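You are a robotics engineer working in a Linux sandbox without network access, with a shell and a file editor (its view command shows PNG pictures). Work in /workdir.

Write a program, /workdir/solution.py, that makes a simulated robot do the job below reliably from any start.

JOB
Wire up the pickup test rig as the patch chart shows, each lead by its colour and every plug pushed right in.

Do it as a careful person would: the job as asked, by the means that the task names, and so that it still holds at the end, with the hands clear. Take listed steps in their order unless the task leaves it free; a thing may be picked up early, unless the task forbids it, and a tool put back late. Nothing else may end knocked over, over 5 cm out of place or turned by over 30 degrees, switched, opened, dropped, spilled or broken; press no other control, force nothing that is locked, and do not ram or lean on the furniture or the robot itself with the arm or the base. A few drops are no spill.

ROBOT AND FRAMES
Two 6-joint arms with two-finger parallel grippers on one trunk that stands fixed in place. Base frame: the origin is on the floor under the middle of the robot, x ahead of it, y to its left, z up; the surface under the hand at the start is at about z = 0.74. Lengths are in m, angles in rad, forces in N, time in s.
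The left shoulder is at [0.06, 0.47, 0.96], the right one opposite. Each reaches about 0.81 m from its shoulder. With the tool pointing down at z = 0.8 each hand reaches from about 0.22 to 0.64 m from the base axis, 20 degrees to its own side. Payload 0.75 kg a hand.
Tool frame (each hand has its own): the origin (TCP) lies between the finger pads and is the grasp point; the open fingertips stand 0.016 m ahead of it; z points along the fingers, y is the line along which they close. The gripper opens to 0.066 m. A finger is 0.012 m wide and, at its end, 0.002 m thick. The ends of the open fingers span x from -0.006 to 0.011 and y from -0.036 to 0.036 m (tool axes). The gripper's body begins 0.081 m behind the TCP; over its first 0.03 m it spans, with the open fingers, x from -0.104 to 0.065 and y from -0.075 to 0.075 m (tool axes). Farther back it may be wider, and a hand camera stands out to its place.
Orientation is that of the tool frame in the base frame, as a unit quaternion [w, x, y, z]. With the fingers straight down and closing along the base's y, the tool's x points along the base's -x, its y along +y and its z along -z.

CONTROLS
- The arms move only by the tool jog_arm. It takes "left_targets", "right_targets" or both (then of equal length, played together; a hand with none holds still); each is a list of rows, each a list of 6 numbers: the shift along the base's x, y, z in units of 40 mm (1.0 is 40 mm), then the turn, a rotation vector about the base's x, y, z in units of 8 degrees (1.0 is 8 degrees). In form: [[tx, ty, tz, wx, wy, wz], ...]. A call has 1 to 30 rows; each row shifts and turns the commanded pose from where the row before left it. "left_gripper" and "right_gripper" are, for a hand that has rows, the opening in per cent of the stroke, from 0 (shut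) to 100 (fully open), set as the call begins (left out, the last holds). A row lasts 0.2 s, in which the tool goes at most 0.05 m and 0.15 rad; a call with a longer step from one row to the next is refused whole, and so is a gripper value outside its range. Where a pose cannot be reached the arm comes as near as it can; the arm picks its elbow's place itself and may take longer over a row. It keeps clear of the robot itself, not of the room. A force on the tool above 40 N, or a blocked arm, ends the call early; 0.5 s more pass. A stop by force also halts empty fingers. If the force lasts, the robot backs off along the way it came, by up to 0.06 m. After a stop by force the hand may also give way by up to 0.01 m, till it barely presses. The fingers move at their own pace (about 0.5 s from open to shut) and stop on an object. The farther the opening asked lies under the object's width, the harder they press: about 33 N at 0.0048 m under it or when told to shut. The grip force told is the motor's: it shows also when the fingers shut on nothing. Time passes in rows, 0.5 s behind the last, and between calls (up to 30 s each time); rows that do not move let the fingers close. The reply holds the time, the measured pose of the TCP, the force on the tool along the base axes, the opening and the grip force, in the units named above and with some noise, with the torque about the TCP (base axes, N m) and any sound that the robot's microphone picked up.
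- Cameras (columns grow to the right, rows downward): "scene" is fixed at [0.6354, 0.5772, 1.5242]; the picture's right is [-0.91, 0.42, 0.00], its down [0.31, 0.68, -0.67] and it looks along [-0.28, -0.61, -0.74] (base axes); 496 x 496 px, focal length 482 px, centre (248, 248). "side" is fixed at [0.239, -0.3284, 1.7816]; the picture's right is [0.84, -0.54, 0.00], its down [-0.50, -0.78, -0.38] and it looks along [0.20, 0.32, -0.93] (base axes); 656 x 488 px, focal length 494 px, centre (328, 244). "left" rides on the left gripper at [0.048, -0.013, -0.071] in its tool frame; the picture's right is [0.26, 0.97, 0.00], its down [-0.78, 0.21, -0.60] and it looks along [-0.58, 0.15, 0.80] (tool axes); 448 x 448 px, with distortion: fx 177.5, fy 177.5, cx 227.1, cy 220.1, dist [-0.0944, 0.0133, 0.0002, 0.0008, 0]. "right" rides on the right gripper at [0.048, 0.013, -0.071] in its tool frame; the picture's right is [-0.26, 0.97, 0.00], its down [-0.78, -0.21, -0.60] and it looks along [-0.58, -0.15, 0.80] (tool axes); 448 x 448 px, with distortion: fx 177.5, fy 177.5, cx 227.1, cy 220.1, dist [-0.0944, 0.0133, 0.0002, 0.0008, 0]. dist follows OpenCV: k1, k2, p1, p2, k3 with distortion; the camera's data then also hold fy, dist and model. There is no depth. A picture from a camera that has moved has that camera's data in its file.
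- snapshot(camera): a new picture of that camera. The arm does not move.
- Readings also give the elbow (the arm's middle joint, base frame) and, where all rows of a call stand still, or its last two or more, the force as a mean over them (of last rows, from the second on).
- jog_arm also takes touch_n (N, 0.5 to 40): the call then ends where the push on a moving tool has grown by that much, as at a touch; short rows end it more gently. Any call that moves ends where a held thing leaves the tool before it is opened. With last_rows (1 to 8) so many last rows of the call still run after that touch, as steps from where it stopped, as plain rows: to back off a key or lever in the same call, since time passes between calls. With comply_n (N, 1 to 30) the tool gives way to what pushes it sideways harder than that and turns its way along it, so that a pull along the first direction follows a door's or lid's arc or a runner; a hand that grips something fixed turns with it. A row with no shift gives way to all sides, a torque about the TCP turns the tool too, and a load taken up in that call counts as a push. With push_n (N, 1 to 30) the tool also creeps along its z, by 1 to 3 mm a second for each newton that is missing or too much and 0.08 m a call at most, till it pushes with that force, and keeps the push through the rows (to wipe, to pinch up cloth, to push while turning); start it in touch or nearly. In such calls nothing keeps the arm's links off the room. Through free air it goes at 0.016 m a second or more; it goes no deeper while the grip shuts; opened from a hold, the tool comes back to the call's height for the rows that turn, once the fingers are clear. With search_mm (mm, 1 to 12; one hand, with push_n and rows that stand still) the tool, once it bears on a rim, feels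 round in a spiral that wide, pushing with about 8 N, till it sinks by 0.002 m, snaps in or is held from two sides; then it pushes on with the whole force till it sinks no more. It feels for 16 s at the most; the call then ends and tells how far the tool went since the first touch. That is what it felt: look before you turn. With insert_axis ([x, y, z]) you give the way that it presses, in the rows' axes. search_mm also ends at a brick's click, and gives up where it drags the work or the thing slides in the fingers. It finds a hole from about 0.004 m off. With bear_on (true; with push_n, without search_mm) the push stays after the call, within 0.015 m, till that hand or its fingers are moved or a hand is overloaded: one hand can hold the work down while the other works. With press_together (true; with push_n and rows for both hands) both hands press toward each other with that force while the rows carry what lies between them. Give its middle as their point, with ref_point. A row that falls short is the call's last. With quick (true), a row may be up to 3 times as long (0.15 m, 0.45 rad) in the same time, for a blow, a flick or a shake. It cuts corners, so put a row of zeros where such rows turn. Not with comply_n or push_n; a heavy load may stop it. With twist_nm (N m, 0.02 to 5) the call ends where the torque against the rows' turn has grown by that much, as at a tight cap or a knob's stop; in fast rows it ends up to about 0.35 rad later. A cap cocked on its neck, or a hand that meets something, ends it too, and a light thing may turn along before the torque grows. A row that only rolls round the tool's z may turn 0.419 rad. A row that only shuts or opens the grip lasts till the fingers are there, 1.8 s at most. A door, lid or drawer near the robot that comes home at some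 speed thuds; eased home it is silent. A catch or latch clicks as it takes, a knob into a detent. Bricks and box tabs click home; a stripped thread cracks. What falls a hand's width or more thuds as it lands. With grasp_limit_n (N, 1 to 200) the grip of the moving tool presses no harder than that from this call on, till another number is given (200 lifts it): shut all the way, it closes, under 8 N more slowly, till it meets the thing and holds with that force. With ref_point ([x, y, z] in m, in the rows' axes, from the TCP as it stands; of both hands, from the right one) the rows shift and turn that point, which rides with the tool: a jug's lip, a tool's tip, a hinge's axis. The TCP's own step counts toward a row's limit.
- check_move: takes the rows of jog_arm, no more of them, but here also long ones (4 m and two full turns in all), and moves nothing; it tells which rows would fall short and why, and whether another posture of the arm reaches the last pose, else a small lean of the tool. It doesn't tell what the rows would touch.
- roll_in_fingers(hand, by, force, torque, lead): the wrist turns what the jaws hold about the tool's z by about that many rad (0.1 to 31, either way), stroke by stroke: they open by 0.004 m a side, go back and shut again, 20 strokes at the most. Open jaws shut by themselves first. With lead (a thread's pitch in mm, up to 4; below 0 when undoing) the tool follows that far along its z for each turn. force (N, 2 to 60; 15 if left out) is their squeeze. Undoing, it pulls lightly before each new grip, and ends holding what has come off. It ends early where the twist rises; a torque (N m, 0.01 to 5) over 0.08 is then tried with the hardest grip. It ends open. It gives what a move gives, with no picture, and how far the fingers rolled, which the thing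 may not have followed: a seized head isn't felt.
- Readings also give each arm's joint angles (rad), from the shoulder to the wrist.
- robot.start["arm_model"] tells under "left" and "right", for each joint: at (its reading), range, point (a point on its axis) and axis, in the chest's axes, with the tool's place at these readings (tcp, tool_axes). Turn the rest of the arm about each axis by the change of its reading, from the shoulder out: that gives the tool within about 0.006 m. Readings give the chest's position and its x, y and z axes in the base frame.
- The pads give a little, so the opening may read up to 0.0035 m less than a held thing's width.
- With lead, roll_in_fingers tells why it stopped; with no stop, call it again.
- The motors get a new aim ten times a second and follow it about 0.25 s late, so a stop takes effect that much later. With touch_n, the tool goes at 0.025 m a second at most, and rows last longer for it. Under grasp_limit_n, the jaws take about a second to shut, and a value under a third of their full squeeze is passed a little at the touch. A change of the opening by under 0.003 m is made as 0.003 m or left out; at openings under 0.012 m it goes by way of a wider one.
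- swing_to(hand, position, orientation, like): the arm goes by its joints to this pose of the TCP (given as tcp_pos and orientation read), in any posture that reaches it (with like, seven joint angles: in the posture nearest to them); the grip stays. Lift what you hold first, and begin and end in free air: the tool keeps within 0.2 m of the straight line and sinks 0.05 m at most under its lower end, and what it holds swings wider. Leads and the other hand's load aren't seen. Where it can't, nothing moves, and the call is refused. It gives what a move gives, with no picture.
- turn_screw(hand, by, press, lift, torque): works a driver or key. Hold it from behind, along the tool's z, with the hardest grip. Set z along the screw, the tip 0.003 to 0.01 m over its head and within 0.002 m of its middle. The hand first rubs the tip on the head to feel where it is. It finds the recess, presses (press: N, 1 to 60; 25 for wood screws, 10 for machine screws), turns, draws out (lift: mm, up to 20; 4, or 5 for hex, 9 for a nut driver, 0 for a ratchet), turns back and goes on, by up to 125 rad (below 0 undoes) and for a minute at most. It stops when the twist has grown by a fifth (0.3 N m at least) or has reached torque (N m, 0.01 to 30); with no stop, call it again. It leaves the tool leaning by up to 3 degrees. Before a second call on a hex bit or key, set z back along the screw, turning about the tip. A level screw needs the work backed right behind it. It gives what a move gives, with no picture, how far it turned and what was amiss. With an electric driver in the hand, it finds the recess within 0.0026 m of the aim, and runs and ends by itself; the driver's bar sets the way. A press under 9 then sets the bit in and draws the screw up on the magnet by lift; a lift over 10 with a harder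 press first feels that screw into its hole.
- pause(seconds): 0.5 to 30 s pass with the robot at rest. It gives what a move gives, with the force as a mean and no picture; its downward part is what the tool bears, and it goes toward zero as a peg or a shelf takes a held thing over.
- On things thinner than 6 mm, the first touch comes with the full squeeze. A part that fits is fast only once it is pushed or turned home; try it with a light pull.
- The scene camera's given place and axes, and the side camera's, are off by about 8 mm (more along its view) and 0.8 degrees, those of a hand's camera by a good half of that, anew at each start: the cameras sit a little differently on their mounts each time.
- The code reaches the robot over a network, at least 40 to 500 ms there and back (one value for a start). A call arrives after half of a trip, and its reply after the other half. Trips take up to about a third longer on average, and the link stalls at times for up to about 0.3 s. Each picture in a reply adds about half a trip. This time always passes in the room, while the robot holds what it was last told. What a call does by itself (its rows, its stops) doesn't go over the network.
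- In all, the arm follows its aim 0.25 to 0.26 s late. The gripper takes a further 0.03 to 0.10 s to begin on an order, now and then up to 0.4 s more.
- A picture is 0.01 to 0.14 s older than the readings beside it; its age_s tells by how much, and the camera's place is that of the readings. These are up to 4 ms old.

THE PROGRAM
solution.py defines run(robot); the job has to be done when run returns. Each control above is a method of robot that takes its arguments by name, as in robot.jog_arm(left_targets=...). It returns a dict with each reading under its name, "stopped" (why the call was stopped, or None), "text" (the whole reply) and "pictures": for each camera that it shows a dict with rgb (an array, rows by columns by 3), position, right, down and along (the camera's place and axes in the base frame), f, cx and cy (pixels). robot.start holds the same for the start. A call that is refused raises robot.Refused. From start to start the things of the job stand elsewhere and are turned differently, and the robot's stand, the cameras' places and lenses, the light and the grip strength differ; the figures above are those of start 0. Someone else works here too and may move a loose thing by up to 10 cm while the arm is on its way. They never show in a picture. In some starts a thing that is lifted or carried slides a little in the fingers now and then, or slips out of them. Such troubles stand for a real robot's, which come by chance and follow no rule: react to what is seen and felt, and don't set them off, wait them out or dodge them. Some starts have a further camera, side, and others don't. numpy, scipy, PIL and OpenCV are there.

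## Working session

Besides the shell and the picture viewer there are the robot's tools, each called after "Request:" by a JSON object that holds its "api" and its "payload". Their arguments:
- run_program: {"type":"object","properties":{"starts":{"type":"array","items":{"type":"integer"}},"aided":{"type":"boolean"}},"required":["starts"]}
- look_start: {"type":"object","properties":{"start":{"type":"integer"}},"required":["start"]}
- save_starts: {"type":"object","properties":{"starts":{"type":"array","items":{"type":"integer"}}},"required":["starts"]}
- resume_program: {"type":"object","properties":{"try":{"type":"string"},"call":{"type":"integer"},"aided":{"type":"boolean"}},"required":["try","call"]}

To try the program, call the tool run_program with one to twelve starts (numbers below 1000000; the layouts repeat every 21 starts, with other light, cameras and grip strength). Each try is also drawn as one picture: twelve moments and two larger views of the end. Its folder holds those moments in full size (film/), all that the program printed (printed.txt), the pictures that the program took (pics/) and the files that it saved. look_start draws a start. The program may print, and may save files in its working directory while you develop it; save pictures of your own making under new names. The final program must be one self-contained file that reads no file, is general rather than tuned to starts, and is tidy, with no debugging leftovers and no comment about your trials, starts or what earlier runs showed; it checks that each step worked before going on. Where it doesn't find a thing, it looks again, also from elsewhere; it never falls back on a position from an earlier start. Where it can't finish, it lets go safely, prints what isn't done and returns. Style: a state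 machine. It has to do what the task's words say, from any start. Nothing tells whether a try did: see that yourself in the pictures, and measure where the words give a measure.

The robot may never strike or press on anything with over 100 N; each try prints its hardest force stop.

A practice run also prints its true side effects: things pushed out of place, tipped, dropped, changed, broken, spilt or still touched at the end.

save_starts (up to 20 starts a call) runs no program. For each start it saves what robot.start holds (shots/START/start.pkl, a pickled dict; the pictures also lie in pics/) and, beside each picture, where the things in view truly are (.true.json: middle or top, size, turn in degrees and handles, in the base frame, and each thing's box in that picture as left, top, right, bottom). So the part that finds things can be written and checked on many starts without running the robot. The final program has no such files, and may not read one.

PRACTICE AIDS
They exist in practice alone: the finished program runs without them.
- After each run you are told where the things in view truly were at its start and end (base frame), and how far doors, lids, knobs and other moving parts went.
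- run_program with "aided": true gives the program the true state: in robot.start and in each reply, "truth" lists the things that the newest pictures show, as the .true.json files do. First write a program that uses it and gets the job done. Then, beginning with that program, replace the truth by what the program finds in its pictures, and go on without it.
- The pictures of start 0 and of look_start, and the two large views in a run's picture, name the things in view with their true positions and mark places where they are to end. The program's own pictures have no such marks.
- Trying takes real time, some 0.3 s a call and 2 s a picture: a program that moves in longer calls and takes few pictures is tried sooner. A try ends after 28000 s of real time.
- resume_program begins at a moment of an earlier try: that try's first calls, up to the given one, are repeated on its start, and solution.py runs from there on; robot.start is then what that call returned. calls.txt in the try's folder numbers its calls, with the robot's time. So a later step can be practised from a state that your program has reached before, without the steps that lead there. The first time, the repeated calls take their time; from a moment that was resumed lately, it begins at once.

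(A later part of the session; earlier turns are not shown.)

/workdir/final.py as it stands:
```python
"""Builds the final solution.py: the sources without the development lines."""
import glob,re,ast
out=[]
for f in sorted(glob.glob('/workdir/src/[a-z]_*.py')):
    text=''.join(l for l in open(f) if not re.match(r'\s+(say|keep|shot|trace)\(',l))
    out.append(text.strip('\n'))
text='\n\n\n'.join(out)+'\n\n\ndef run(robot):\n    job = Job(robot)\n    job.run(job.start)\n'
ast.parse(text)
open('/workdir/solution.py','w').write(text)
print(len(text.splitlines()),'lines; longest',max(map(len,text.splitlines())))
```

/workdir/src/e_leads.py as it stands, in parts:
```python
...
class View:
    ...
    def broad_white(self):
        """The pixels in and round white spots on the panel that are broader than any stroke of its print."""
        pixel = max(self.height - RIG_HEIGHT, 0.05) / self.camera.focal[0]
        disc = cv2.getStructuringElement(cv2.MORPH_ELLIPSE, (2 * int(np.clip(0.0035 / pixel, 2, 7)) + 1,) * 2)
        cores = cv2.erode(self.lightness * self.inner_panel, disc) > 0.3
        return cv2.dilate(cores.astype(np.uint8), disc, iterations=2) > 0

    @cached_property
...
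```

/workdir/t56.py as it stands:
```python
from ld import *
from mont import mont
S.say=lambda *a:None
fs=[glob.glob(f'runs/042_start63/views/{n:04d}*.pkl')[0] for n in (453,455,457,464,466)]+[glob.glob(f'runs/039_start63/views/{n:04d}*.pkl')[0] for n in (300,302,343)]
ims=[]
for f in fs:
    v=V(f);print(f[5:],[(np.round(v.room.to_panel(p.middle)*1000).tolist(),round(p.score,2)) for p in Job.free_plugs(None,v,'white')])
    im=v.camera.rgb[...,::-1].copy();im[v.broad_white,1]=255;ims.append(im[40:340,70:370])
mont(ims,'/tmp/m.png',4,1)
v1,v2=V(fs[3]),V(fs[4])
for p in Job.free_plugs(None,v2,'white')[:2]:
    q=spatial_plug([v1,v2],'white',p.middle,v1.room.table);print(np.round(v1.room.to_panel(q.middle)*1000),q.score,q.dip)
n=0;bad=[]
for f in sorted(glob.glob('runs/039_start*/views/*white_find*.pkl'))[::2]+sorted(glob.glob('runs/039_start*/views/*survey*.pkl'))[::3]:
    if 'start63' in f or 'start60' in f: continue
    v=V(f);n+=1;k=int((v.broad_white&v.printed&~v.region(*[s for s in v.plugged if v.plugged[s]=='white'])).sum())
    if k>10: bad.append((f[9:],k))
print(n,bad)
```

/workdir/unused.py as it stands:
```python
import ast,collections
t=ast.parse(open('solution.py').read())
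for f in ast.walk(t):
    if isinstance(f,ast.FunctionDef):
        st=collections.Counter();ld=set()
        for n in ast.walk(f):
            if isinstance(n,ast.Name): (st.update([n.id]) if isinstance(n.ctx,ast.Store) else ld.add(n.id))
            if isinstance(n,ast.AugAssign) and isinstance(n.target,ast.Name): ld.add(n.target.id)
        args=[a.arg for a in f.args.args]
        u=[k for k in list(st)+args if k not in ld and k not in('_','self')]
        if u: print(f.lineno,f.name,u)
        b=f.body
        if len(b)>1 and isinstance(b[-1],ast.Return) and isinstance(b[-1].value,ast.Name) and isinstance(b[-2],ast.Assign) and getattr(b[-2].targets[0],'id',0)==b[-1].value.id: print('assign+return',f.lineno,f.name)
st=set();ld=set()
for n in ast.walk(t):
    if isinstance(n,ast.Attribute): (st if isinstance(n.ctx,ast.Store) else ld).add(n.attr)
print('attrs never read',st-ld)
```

```bash
cd /workdir; python3 - <<'E'
p='src/e_leads.py';s=open(p).read()
s=s.replace("""        cores = cv2.erode(self.lightness * self.inner_panel, disc) > 0.3
        return cv2.dilate(cores.astype(np.uint8), disc, iterations=2) > 0
""","""        cores = (cv2.erode(self.lightness * self.inner_panel, disc) > 0.3).astype(np.uint8)
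        _, labels, stats, _ = cv2.connectedComponentsWithStats(cores)
        large = stats[:, cv2.CC_STAT_AREA] * pixel ** 2 > 6e-5
        return cv2.dilate(cores * large[labels], disc, iterations=2) > 0
""");open(p,'w').write(s)
E
timeout 200 python3 t56.py; cat src/h_job.py
```

```text
042_start63/views/0453_white_find.pkl [([27.0, 44.0, 6.0], np.float64(0.92))]
042_start63/views/0455_white_find.pkl [([25.0, 45.0, 6.0], np.float64(0.93))]
042_start63/views/0457_white_find.pkl [([26.0, 44.0, 6.0], np.float64(0.93))]
042_start63/views/0464_white_find.pkl [([27.0, 42.0, 6.0], np.float64(0.93))]
042_start63/views/0466_white_find_across.pkl [([27.0, 44.0, 6.0], np.float64(0.93))]
039_start63/views/0300_white_find.pkl [([23.0, 67.0, 6.0], np.float64(0.92))]
039_start63/views/0302_white_find_across.pkl [([22.0, 74.0, 6.0], np.float64(0.89))]
039_start63/views/0343_white_find.pkl []
[26. 44.  8.] 0.9336322458832209 0.08944102727685088
36 []
# ---------------------------------------------------------------- the job

TABLE_HEIGHT = 0.74
# Poses of a hand, from the middle of the rig's top: x, y, z, and its yaw and tilt in degrees.
CALIBRATION_POSES = ((-0.07, -0.05, 0.11, 0, 0), (-0.08, 0.03, 0.09, 0, 35), (-0.05, 0, 0.09, 75, 35),
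                     (-0.04, -0.1, 0.09, -25, 30), (-0.05, -0.08, 0.1, 110, 5), (-0.05, -0.1, 0.1, -70, 0),
                     (-0.05, -0.02, 0.08, 40, 15))
CHART_POSES = ((-0.04, 0, 0.15, 0, 72), (-0.04, -0.08, 0.15, 15, 72), (-0.08, 0.05, 0.18, -10, 68),
               (-0.04, -0.12, 0.17, -5, 75), (-0.04, 0.08, 0.17, 15, 75), (0.02, 0, 0.17, 0, 70))
SURVEY_SPOTS = ((-0.05, 0.31), (-0.05, -0.31), (0.13, 0.32), (0.13, -0.32), (-0.17, 0.1), (-0.17, -0.1),
                (0, 0.1), (0, -0.1), (-0.15, 0.42), (-0.15, -0.42), (0.05, 0.48), (0.05, -0.48))
PATIENCE, PUSHES_IN_A_ROW, MOST_ATTEMPTS, MOST_SETBACKS = 5, 3, 15, 60
LANDING_X = -0.16
HOME_GAP, WHITE_GAP = 0.0009, 0.0024
FAILED_FITS = (ValueError, IndexError, cv2.error)


class Job:
    """The state machine: each state is a method that returns the next state."""

    def __init__(self, robot):
        self.link = Link(robot)
        self.arms = [Arm(self.link, "left"), Arm(self.link, "right")]
        self.calibration = Calibration(self.arms, TABLE_HEIGHT)
        self.room = Room(TABLE_HEIGHT)
        self.generator = np.random.default_rng(0)
        self.arm, self.parked, self.setbacks = self.arms[1], set(), 0
        self.wiring, self.plugged, self.last_seen, self.snapped, self.home = {}, {}, {}, set(), set()
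        self.attempts, self.pushes, self.rests, self.doubted = Counter(), Counter(), defaultdict(list), {}
        self.task = self.colour = self.socket = self.planners = self.planner = None
        self.views = self.plugs = self.plug = self.grasp = self.rest = None
        self.held = self.yaw = self.landing = self.insertion = None
        self.side = self.flights = self.mishaps = 0
        self.letdowns, self.setback = [], None

    def run(self, state):
        while state:
            trace(self, state)
            try:
                state = state()
            except (Setback, self.link.robot.Refused, *FAILED_FITS) as setback:
                say('SETBACK', self.colour, setback, __import__('traceback').format_exc() if isinstance(setback, FAILED_FITS) else '')
                print(f"Setback in the step {state.__name__}: {setback}")
                self.setback, self.setbacks, self.mishaps = setback, self.setbacks + 1, self.mishaps + 1
                state = self.recover if self.setbacks < MOST_SETBACKS + 5 else None
        missing = [name for name in SOCKETS if name not in self.home]
        if missing:
            print("Not done: no plug is seated in " + ", ".join(missing) + ".")

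    # ---- helpers

    def noise(self):
        """Noise for the plans' costs that grows with each attempt, so that a failed way is not simply repeated."""
        return min(0.3 * (self.attempts[self.task] - 1), 1.0) * self.generator.random()

    def travel(self, goal, opening=None, step=0.035, allowed=None):
        arm = self.arm
        if goal is None:
            raise Setback("the hand's goal is out of reach")
        width = max(arm.reading("gripper_width"), (opening or 0) / 100 * STROKE)
        cargo = [(*self.held.at(along), 0.003) for along in (0.01, PIN_TIP - 0.003)] if self.held else ()
        path = self.room.route(arm, arm.joints, goal, width, step, cargo, allowed)
        if path is None:
            raise Setback("found no free way for the hand")
        arm.follow(path, opening=opening, still=1)

    def park(self):
        arm = self.arm
        if arm not in self.parked:
            self.travel(arm.inverse(np.array([0.3, -0.42 * arm.side, 1.03]), leaning(0, 0)), step=0.045)
            self.parked.add(arm)

    def use(self, arm):
        if arm is not self.arm:
            self.park()
        self.arm = arm
        self.parked.discard(arm)

    def look(self):
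        camera = self.arm.look()
        if self.calibration.follow_rig(camera):
            say('RIG MOVED', self.calibration.rig, self.room.origin, self.room.yaw)
            self.room.update(self.calibration.rig, self.plugged)
        keep(camera, f'{self.colour}_{TAG()}', fingers=camera.fingers, room=self.room, pose=self.arm.pose)
        return View(camera, self.room)

    def look_at(self, target, distances, arms=None, **wishes):
        """A view of target by the hand that suits it, or None."""
        for arm in arms or sorted(self.arms, key=lambda arm: norm(target - arm.shoulder) - 0.12 * (arm is self.arm)):
            q = self.room.viewpoint(arm, target, distances, **wishes)
            if q is not None:
                self.use(arm)
                self.travel(q, opening=100)
                return self.look()
        return None

    def look_across(self, plug, sight, arm, distances):
        """A view of a plug that tells how far along the line of sight it is, or None."""
        def slant_cost(slant):
            return 5 * max(0.7 - abs(np.cross(slant, sight) @ plug.direction), 0) + 0.5 * (1 - slant[2])

        return self.look_at(plug.middle, distances, [arm], slant_cost=slant_cost)

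    def free_plugs(self, view, colour):
        """The plugs of a lead that a view seems to show outside the sockets, likeliest first."""
        fits, plugs = [lying_plug(view, colour, point) for point in view.blobs(colour)[:5]], []
        for plug in sorted(fits, key=lambda plug: -plug.score):
            if plug.score > 0.45 and all(norm(plug.middle - other.middle) > 0.01 for other in plugs):
                plugs.append(plug)
        return plugs

    def planner_for(self, socket):
        """The planner for one of the present lead's free sockets."""
        anchor = next((name for name in self.wiring[self.colour] if name in self.plugged), None)
        return Planner(self.room, self.arms, socket, anchor, self.noise)

    def sequel_cost(self, socket):
        """About what the lead's second plug will cost if its first one goes into this socket."""
        other = next(name for name in self.wiring[self.colour] if name != socket)
        if other in self.plugged:
            return 0
        planner = Planner(self.room.with_plug(socket, self.colour), self.arms, other, socket, self.noise)
        return planner.least_cost + 0.5 * (SOCKETS[socket][0] > SOCKETS[other][0])

    def partner_side(self, plug):
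        """1 where the lead's other plug lies beside this one on its left, -1 on its right, else 0."""
        offsets = [(other.middle - plug.middle) @ plug.axes for other in self.plugs]
        return next((np.sign(y) for x, y, _ in offsets if abs(x) < 0.03 and 0.025 < abs(y) < 0.06), 0)

    def side_cost(self, plug, planner):
        """A cord curls to the side where its other plug lay: best toward its other socket or the rig's middle."""
        y = SOCKETS[planner.socket][1]
        other = next(SOCKETS[name][1] for name in self.wiring[self.colour] if name != planner.socket)
        wanted = np.sign(y if abs(y) > 0.13 else y - other)
        return 0 if planner.anchor else 0.75 * (1 - wanted * self.partner_side(plug))

    def turn(self, task):
        """The round in which a task is due. A plug that stays stuck is tried again after each further plug."""
        if task in self.plugged:
            return max(self.attempts[task] - PATIENCE - (len(self.plugged) - 1 - list(self.plugged).index(task)), 0)
        return self.attempts[task] // PATIENCE

    def least_score(self):
        """How well a plug has to show in the pictures; less with each attempt, since something may lie on it."""
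        return max(0.78 - 0.06 * self.attempts[self.task], 0.5)

    def find_socket(self, camera):
        """Where a hand's own picture shows the socket, or None."""
        expected = self.calibration.on_panel(camera)
        for reaches, spread in (((), (0.0015, 0.006)), ((8, 4), (0.003, 0.006)), ((20, 8, 4), (0.01, 0.03))):
            found = track_panel(expected, reaches, spread)
            if found:
                return camera.place + camera.axes @ found[0].axes.T @ (np.r_[SOCKETS[self.socket], 0] - found[0].place)
        return None

    def seen_in_hand(self, view):
        """The held plug as a view shows it, slid along its own axis."""
        pose = self.arm.pose
        seen = self.held.out_of_frame(*pose).refined([view], self.colour, (0.002, 0.0005, 0, 0, 0)).in_frame(*pose)
        say('inhand', round(seen.score, 2), np.round((seen.middle - self.held.middle) @ self.held.axes * 1000, 1), self.arm.reading('gripper_width'))
        slide = (seen.middle - self.held.middle) @ self.held.direction * (seen.score > 0.7)
        return Plug(self.held.at(slide), self.held.direction, seen.score, self.held.axes[:, 1])

    def landing_spot(self):
        """Where in front of the rig to let a lead's loose end down, so that its cord passes well beside the socket."""
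        x, y = SOCKETS[self.socket]

        def cost(spot):
            swing = self.yaw - self.room.yaw + np.arctan2(spot - y, x - LANDING_X) - 0.38 * self.side
            return (2 * max(0.8 - abs(swing), 0) + 0.3 * (swing * self.side > 0)
                    + 4 * abs(spot - y) + 15 * max(abs(spot) - 0.1, 0))

        return self.room.to_base((LANDING_X, min(y + np.linspace(-0.08, 0.08, 17), key=cost), -RIG_HEIGHT))

    def hover(self):
        """The joints that hold the plug upright over its socket."""
        axes = upright(self.held, self.yaw)
        q = self.arm.inverse(self.room.socket(self.socket) + HOVER * UP - axes @ self.held.at(PIN_TIP), axes)
        if q is None:
            raise Setback("the socket is out of reach")
        return q

    def check_home(self):
        """Looks at the socket; returns its place, the gap under the plug's barrel, and whether it looks empty.

        A plug is home once it has snapped and shows no gap; or once it has snapped, if it has been put in afresh.
        """
        view = self.look()
        hole = self.find_socket(view.camera)
        gap = 0.004 if hole is None else view.gap(self.colour, hole)
        empty = hole is not None and not view.shows_barrel(self.colour, hole)
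        flush = not empty and gap < (WHITE_GAP if self.colour == "white" else HOME_GAP)
        say('standing', hole is not None and round(gap * 1000, 1))
        if self.socket in self.snapped and (flush or self.pushes[self.socket] > PUSHES_IN_A_ROW):
            say('SEATED', self.socket, 'attempt', self.attempts[self.task])
            self.home.add(self.socket)
        return self.room.socket(self.socket) if hole is None else hole, gap, empty

    def socket_of(self, plug):
        """The socket that a plug stands in, if any."""
        foot = plug.middle - 0.014 * UP
        return next((name for name in SOCKETS if plug.dip > 1 and norm(foot - self.room.socket(name)) < 0.01), None)

    def set_plugged(self, socket, colour):
        """Notes which lead is in a socket; None for none."""
        self.plugged[socket] = colour
        self.doubted.pop(colour, None)
        if colour is None:
            del self.plugged[socket]
            self.snapped.discard(socket)
        self.room.update(self.calibration.rig, self.plugged)

    def give_up_socket(self, hole):
        """Notes that the plug taken to stand in the socket does not, and is to be sought nearby."""
        self.set_plugged(self.socket, None)
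        self.pushes[self.socket], self.last_seen[self.colour] = 0, hole
        raise Setback("the plug is not in its socket")

    def letdowns_at(self, plug):
        """How often what looks like a plug has been gone for in vain at this place."""
        return sum(norm(plug.middle - place) < 0.015 for place in self.letdowns)

    def is_hopeless(self, plug):
        return self.letdowns_at(plug) >= (4 if plug.score > 0.8 else 2)

    def check_grip(self):
        if self.arm.reading("gripper_width") < self.held.least_width:
            raise Setback("the plug slipped out of the fingers")

    def lift(self):
        arm = self.arm
        place, axes = arm.pose
        for shift in (0.035 * UP, 0.03 * UP - 0.02 * axes[:, 2], 0.015 * UP):
            path = arm.line(arm.joints, place + shift, step=0.012)
            if path:
                arm.follow(path)
                return

    def sidestep(self):
        """Moves the hand level, out from under the loops of the plugged leads."""
        arm, room, width = self.arm, self.room, self.arm.reading("gripper_width")
        here = arm.joints
        if room.snag(arm, here) > 0.005 and not (self.held and self.planner.anchor):
            shifts = [length * heading(k * np.pi / 6) for length in (0.03, 0.06) for k in range(12)]
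            paths = [arm.line(here, arm.pose[0] + shift) for shift in shifts]
            least = min(room.clearance(arm, here, width), 0.005)
            paths = [path for path in paths if path and all(room.clearance(arm, q, width) >= least for q in path)]
            say('SIDESTEP', room.snag(arm, here), min([room.snag(arm, p[-1]) for p in paths], default=None))
            arm.follow(min(paths + [[here]], key=lambda path: room.snag(arm, path[-1]) + 0.001 * len(path)))

    def close_on(self, goal):
        """Brings the grasp's point to goal and shuts the fingers; returns their opening."""
        arm, grasp, plug = self.arm, self.grasp, self.plug
        axes = grasp.pose(plug)[1]
        arm.follow([], still=1, opening=grasp.opening)
        approach = Approach(arm, axes, grasp.point, -0.018 * axes[:, 2])
        approach.line_up(goal, 0.35, lambda miss: (abs(miss @ plug.axes) < (0.002, 0.002, 0.001)).all())
        approach.glide(goal, (0.23, 0.11, 0))
        say('close', 'passes', approach.passes, 'miss', np.round((goal - arm.locate(grasp.point)) @ plug.axes * 1000, 1))
        return arm.grip(0)

    def withdraw(self):
        """Draws the open fingers back from the plug that they have let go."""
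        arm = self.arm
        place, axes = arm.pose
        for shift in (0.012 * UP - 0.045 * axes[:, 2], -0.035 * axes[:, 2], 0.03 * UP - 0.02 * axes[:, 2], 0.04 * UP):
            path = arm.line(arm.joints, place + shift, step=0.012)
            if path:
                arm.follow(path, still=1)
                return

    def stops_at(self, points, goal):
        """Joints that bring the held plug to these points, one after the other, on its way to the joints of goal."""
< truncated lines 284-426 >
...peless(plug)]
                    for name in filter(None, map(self.socket_of, plugs)):
                        if name in self.wiring[colour] and name not in self.plugged:
                            self.set_plugged(name, colour)
                            return self.choose
                    loose = [plug for plug in plugs if self.socket_of(plug) not in self.plugged]
                    self.plugs = [plug.sharpened(self.views, colour) for plug in loose]
                    say('plugs', [show(self, p) for p in plugs], [show(self, p) for p in self.plugs])
                    if self.plugs:
                        return self.plan
        self.letdowns = []
        if colour in self.doubted:
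            self.set_plugged(self.doubted[colour], colour)
        raise Setback("did not find the plug")

    def plan(self):
        """Takes the best way of getting the plug into its socket, by way of a resting place if need be."""
        view, sequels = self.views[-1], {planner: self.sequel_cost(planner.socket) for planner in self.planners}

        def direct(skews):
            return [(cost + sequel + self.side_cost(plug, planner) + self.letdowns_at(plug), planner, *rest)
                    for planner, sequel in sequels.items() for plug in self.plugs
                    for cost, *rest in planner.direct_ways(plug, view, skews)]

        ways, best = direct([0]), min(sequels, key=lambda planner: planner.least_cost + sequels[planner])
        detour = best.least_cost + sequels[best] + 2.5 + 1.5 * len(self.rests[self.task])
        if all(way[0] > detour for way in ways):
            first = max(self.plugs, key=lambda plug: plug.score)
            if best.anchor:
                pieces = traced_pieces(self.views, self.colour, first, self.room)
            else:
                pieces = view.cord_pieces(self.colour, self.plugs)
            places = best.resting_places(first, self.rests[self.task])
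            ways += [(cost + detour + self.letdowns_at(handle), best, grasp, handle, rest)
                     for cost, grasp, handle, rest in best.indirect_ways(self.plugs + pieces, view, places)]
            if best.anchor or self.rests[self.task]:
                ways += direct(SKEWS)
        self.letdowns += [plug.middle for plug in self.plugs if not ways]
        if not ways:
            raise Setback("found no way to take the plug")
        chosen = min(ways, key=lambda way: way[0] + 0.15 * (way[2].arm is not self.arm))
        self.planner, self.grasp, self.plug, self.rest = chosen[1:]
        self.socket, self.side, self.flights = self.planner.socket, self.partner_side(self.plug), 0
        if not self.rest:
            self.grasp = self.planner.deepest(self.grasp, self.plug)
        say('sequels', [(p.socket, round(p.least_cost, 1), round(s, 1)) for p, s in sequels.items()], self.socket, 'point', np.round(self.grasp.point * 1000, 1), 'side', self.side, 'skew', self.grasp.skew)
        self.last_seen[self.colour] = self.plug.middle
        self.letdowns.append(self.plug.middle)
        say('plan', len(ways), round(chosen[0], 2), show(self, self.plug), self.grasp.arm.name, 'tilt', round(np.degrees(self.grasp.tilt)), 'z', self.grasp.pose(self.plug)[1][:, 2], 'rest', self.rest and show(self, self.rest))
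        return self.pinch if isinstance(self.plug, CordPiece) else self.measure

    def measure(self):
        """Fixes the plug's pose from the side and from just before the grasp."""
        grasp, plug, colour, arm = self.grasp, self.plug, self.colour, self.grasp.arm
        before = grasp.joints(self.room, plug)[1]
        sight = unit(arm.camera_pose(before)[0] - plug.middle)

        def suits(view):
            offset = view.camera.place - plug.middle
            across = abs(np.cross(unit(offset), sight) @ plug.direction)
            return view.camera.arm is arm and norm(offset) < 0.19 and across > 0.5

        views = [view for view in self.views if suits(view)]
        if not views:
            view = self.look_across(plug, sight, arm, (0.125, 0.15, 0.18))
            views = [view] if view else self.views
        self.use(arm)
        self.travel(before, opening=70)
        views = views + [self.look()]
        rough = plug.refined(views, colour, (0.004, 0.004, 0.003, 0.1, 0.1), 9)
        self.plug = rough.sharpened(views, colour).sharpened(views, colour)
        say('measure', show(self, rough), show(self, self.plug), 'shift', np.round((self.plug.middle - plug.middle) @ plug.axes * 1000, 1), 'base', [round(abs(np.cross(unit(v.camera.place - plug.middle), sight) @ plug.direction), 2) for v in views[:-1]])
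        loose = rough.score >= self.least_score() - 0.02 and self.socket_of(rough) not in self.plugged
        if not (loose and grasp.joints(self.room, self.plug, -0.003)):
            raise Setback("the plug is not where it was")
        return self.pick

    def pick(self):
        """Shuts the fingers on the plug, and checks how it lies in them."""
        arm, grasp, plug = self.arm, self.grasp, self.plug
        width = self.close_on(plug.at(GRIP_ALONG))
        say('width', width, arm.reading('grasp_force'))
        if not Plug.least_width < width < 0.028:
            raise Setback("the fingers missed the plug")
        held, self.grasp = plug.in_frame(*arm.pose), grasp.skewed(0)
        self.held = Plug(held.middle * (1, 0, 1), unit(held.direction * (1, 0, 1)), across=held.axes[:, 1])
        if not self.rest:
            self.held = self.seen_in_hand(self.look())
            slide = (self.held.middle - grasp.held.middle) @ self.held.direction
            if width > 0.0125 or self.held.score < 0.4 or abs(slide) > 0.005:
                raise Setback("the plug lies badly in the fingers")
        return self.take_up

    def pinch(self):
        """Takes a lead by its cord."""
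        self.use(self.grasp.arm)
        self.travel(self.grasp.joints(self.room, self.plug)[1], opening=PICK_OPENING)
        self.close_on(self.plug.at(GRIP_ALONG) - 0.002 * UP)
        say('width', self.arm.reading('gripper_width'))
        self.held = self.plug.in_frame(*self.arm.pose)
        return self.take_up

    def take_up(self):
        """Lifts what the fingers have shut on, and checks that it came along."""
        self.lift()
        self.sidestep()
        self.check_grip()
        self.letdowns = []
        return self.lay_down if self.rest else self.carry

    def lay_down(self):
        """Leaves the held lead at its resting place, to take it anew from there."""
        arm, room = self.arm, self.room
        place, axes = self.grasp.pose(self.rest)
        poses = self.grasp.joints(room, self.rest)
        if not poses:
            raise Setback("the resting place is out of reach")
        above = poses[1]
        if not self.planner.anchor:
            self.fly(self.rest.at(-0.1), above)
        self.bring(above, self.planner.cord_root, CORD_REACH - self.held.behind)
        arm.move(place, axes, 0.006)
        left, self.held = Plug(self.rest.at(self.held.behind), self.rest.direction), None
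        self.rests[self.task].append(left)
        self.last_seen[self.colour] = left.middle
        arm.grip(PICK_OPENING)
        self.withdraw()
        return self.choose

    def carry(self):
        """Picks the hand's heading for the socket, and brings the plug over it."""
        way = self.planner.insertion(self.arm, self.held) or self.planner.insertion(self.arm, self.held, -0.002)
        if way is None:
            raise Setback("found no way into the socket")
        self.yaw = way[1]
        say('way', round(way[0], 2), 'yaw', round(np.degrees(self.yaw - self.room.yaw)), np.round(self.hover(), 2))
        if self.planner.anchor:
            self.bring(self.hover(), self.planner.cord_root)
        else:
            self.landing = self.landing_spot()
            return self.drape
        return self.aim

    def drape(self):
        """Lets a lead's loose end down at its landing spot, and takes the held plug on to its socket."""
        say('landing', np.round(self.room.to_panel(self.landing) * 1000))
        self.flights += 1
        self.fly(self.landing, self.hover())
        self.bring(self.hover(), self.landing, CORD_REACH + 0.04)
        return self.aim

    def aim(self):
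        """Finds the socket in the hand's own picture, and sees whether the plug has slid."""
        arm = self.arm
        view = self.look()
        hole = self.find_socket(view.camera)
        if hole is None:
            say('LOST SOCKET')
            arm.move(arm.pose[0] + 0.06 * UP)
            self.look()
            self.bring(self.hover())
            view = self.look()
            hole = self.find_socket(view.camera)
        say('hole', hole is not None and np.round((hole - self.room.socket(self.socket)) * 1000, 1))
        hole = self.room.socket(self.socket) if hole is None else hole
        beside = view.cord_beside(self.colour, hole, self.yaw)
        say('cords', {c: round(float(view.cord_beside(c, hole, self.yaw)) * 1000) for c in self.wiring if abs(view.cord_beside(c, hole, self.yaw)) < 0.03})
        if abs(beside) < 0.0115 and not self.planner.anchor and self.flights < 3:
            say('REFLY')
            away = np.sign(beside if abs(beside) > 0.002 else -self.room.to_panel(self.landing)[1])
            self.landing = self.landing + 0.05 * away * self.room.axes[:, 1]
            return self.drape
        seen = self.seen_in_hand(view)
        slide = norm(seen.middle - self.held.middle)
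        if slide > 0.0015:
            self.held = seen
        if slide > 0.0055:
            raise Setback("the plug has slid in the fingers")
        shot(self.link, 'scene', '_hover')
        self.insertion = Insertion(arm, self.held, self.yaw, hole)
        return self.feel

    def feel(self):
        """Feels for the socket with the pin."""
        while not self.insertion.peck():
            self.check_grip()
        return self.push

    def push(self):
        """Pushes the plug home."""
        self.insertion.push()
        if not self.insertion.inside:
            raise Setback("the plug did not go in")
        return self.release

    def release(self):
        """Lets go of a plug that stands in its socket."""
        if self.insertion.snapped:
            self.snapped.add(self.socket)
        say('SNAP' if self.insertion.snapped else 'STUCK', self.socket, 'attempt', self.attempts[self.task])
        if self.socket not in self.plugged and self.landing is not None:
            self.last_seen[self.colour] = self.landing + 0.04 * self.room.axes[:, 0]
        self.held = self.insertion = None
        self.pushes[self.socket] += 1
        self.set_plugged(self.socket, self.colour)
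        self.arm.grip(RELEASE_OPENING)
        self.withdraw()
        return self.inspect

    def inspect(self):
        """Checks whether the plug just let go is right in. Unless the picture is plain, the fingers will feel for it."""
        hole, gap, empty = self.check_home()
        shot(self.link, 'scene')
        if empty and self.socket not in self.snapped and (gap < HOME_GAP or self.pushes[self.socket] > 1):
            self.doubted[self.colour] = self.socket
            self.give_up_socket(hole)
        return self.choose

    def regrip(self):
        """Takes a fresh, deep grip on a plug that has stuck in its socket."""
        planner = Planner(self.room, self.arms, self.socket, None, self.noise)
        grasps = [Grasp(grasp.arm, grasp.tilt, deeper=0.004) for grasp, _ in planner.direct_grasps]
        ways = [(planner.insertion(grasp.arm, grasp.held), grasp) for grasp in grasps]
        ways = [(way[0] + 3 * abs(grasp.tilt - DIRECT_TILTS[0]) + 0.3 * (grasp.arm is not self.arm), way[1], grasp)
                for way, grasp in ways if way]
        if not ways:
            raise Setback("found no way to the stuck plug")
        _, yaw, grasp = min(ways, key=lambda way: way[0])
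        arm, axes = grasp.arm, upright(grasp.held, yaw)
        self.use(arm)
        before = self.room.socket(self.socket) + 0.022 * UP - axes @ grasp.point - 0.036 * axes[:, 2]
        self.travel(arm.inverse(before, axes), opening=PICK_OPENING)
        hole, gap, _ = self.check_home()
        if self.socket in self.home:
            self.withdraw()
            return self.choose
        plug = Plug(hole + (PIN_TIP - PIN_LENGTH + min(gap + 0.0005, 0.007)) * UP, -UP)
        goal = plug.at(GRIP_ALONG)
        approach = Approach(arm, axes, grasp.point + arm.pin_error, -0.018 * axes[:, 2])
        approach.line_up(goal, 0.35, lambda miss: (abs(miss @ rot_z(yaw)) < (0.002, 0.001, 0.0015)).all())
        approach.glide(goal, (0.23, 0.11, 0))
        width = arm.grip(0)
        say('REGRIP', arm.name, round(np.degrees(yaw - self.room.yaw)), width)
        if width < Plug.least_width:
            self.give_up_socket(hole)
        standing = Plug(np.r_[arm.locate(grasp.point)[:2], plug.middle[2]], -UP, across=axes[:, 1])
        self.grasp, self.plug = grasp, standing
        self.insertion = Insertion(arm, standing.in_frame(*arm.pose), yaw, hole)
        pushes = self.pushes[self.socket]
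        return self.unplug if pushes and pushes % PUSHES_IN_A_ROW == 0 else self.push

    def unplug(self):
        """Draws out a plug that will not go right in, as with a cord caught under it, to start afresh with it."""
        self.held = self.insertion.held
        self.insertion.pull()
        self.check_grip()
        if self.insertion.inside:
            return self.release
        self.insertion = None
        self.set_plugged(self.socket, None)
        self.planner, self.last_seen[self.colour] = self.planner_for(self.socket), self.plug.middle
        raise Setback("the plug would not go right in")

    def recover(self):
        """Frees the hand after a setback. A plug that is in its socket stays there; any other is laid down."""
        arm, insertion = self.arm, self.insertion
        if insertion and (insertion.inside or self.socket in self.plugged):
            return self.release
        self.insertion = None
        if isinstance(self.setback, HardStop) and not insertion and self.mishaps < 5:
            arm.retrace()
            self.sidestep()
        if self.held and self.held.least_width / 2 < arm.reading("gripper_width") < 0.028 and self.mishaps < 4:
            self.lift()
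            places = self.planner.resting_places(self.plug, self.rests[self.task]) + [self.plug]
            rest = self.planner.rest_for(self.grasp, places, self.held.behind)
            if rest:
                self.rest = rest[1]
                return self.lay_down
        self.held = None
        arm.grip(PICK_OPENING)
        self.withdraw()
        if self.setbacks >= MOST_SETBACKS:
            return self.finish
        return self.choose if self.wiring else self.calibrate

    def finish(self):
        """Takes the hands clear of the rig."""
        self.park()
        return None
```

```bash
cd /workdir; python3 final.py; python3 undef.py solution.py; python3 unused.py; awk 'length>120' solution.py | wc -l; grep -n "say(\|keep(\|shot(\|trace(\|TAG\|pickle\|open(" solution.py; wc -l solution.py; python3 -c "import solution"; cp solution.py final_043.py; rm -rf src_043; cp -r src src_043
```

```text
2264 lines; longest 121
undefined set()
self attrs set()
unused [] set() set()
attrs never read set()
1
487:    def retrace(self):
2240:            arm.retrace()
2264 solution.py
```

```bash
cd /workdir; python3 - <<'E'
p='src/h_job.py';s=open(p).read()
s=s.replace('''"""Checks whether the plug just let go is right in. Unless the picture is plain, the fingers will feel for it."""''','''"""Checks whether the plug just let go is right in. Unless the picture is plain, the fingers feel for it."""''');open(p,'w').write(s)
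E
python3 final.py; awk 'length>120' solution.py; cp solution.py final_043.py; rm -rf src_043; cp -r src src_043; sed -n '/def check_home/,/def socket_of/p' solution.py; sed -n '/    def run(self/,/# ---- helpers/p' solution.py; tail -8 solution.py
```

```text
2264 lines; longest 120
    def check_home(self):
        """Looks at the socket; returns its place, the gap under the plug's barrel, and whether it looks empty.

        A plug is home once it has snapped and shows no gap; or once it has snapped, if it has been put in afresh.
        """
        view = self.look()
        hole = self.find_socket(view.camera)
        gap = 0.004 if hole is None else view.gap(self.colour, hole)
        empty = hole is not None and not view.shows_barrel(self.colour, hole)
        flush = not empty and gap < (WHITE_GAP if self.colour == "white" else HOME_GAP)
        if self.socket in self.snapped and (flush or self.pushes[self.socket] > PUSHES_IN_A_ROW):
            self.home.add(self.socket)
        return self.room.socket(self.socket) if hole is None else hole, gap, empty

    def socket_of(self, plug):
    def run(self, state):
        while state:
            try:
                state = state()
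            except (Setback, self.link.robot.Refused, *FAILED_FITS) as setback:
                print(f"Setback in the step {state.__name__}: {setback}")
                self.setback, self.setbacks, self.mishaps = setback, self.setbacks + 1, self.mishaps + 1
                state = self.recover if self.setbacks < MOST_SETBACKS + 5 else None
        missing = [name for name in SOCKETS if name not in self.home]
        if missing:
            print("Not done: no plug is seated in " + ", ".join(missing) + ".")

    # ---- helpers
        """Takes the hands clear of the rig."""
        self.park()
        return None


def run(robot):
    job = Job(robot)
    job.run(job.start)
```

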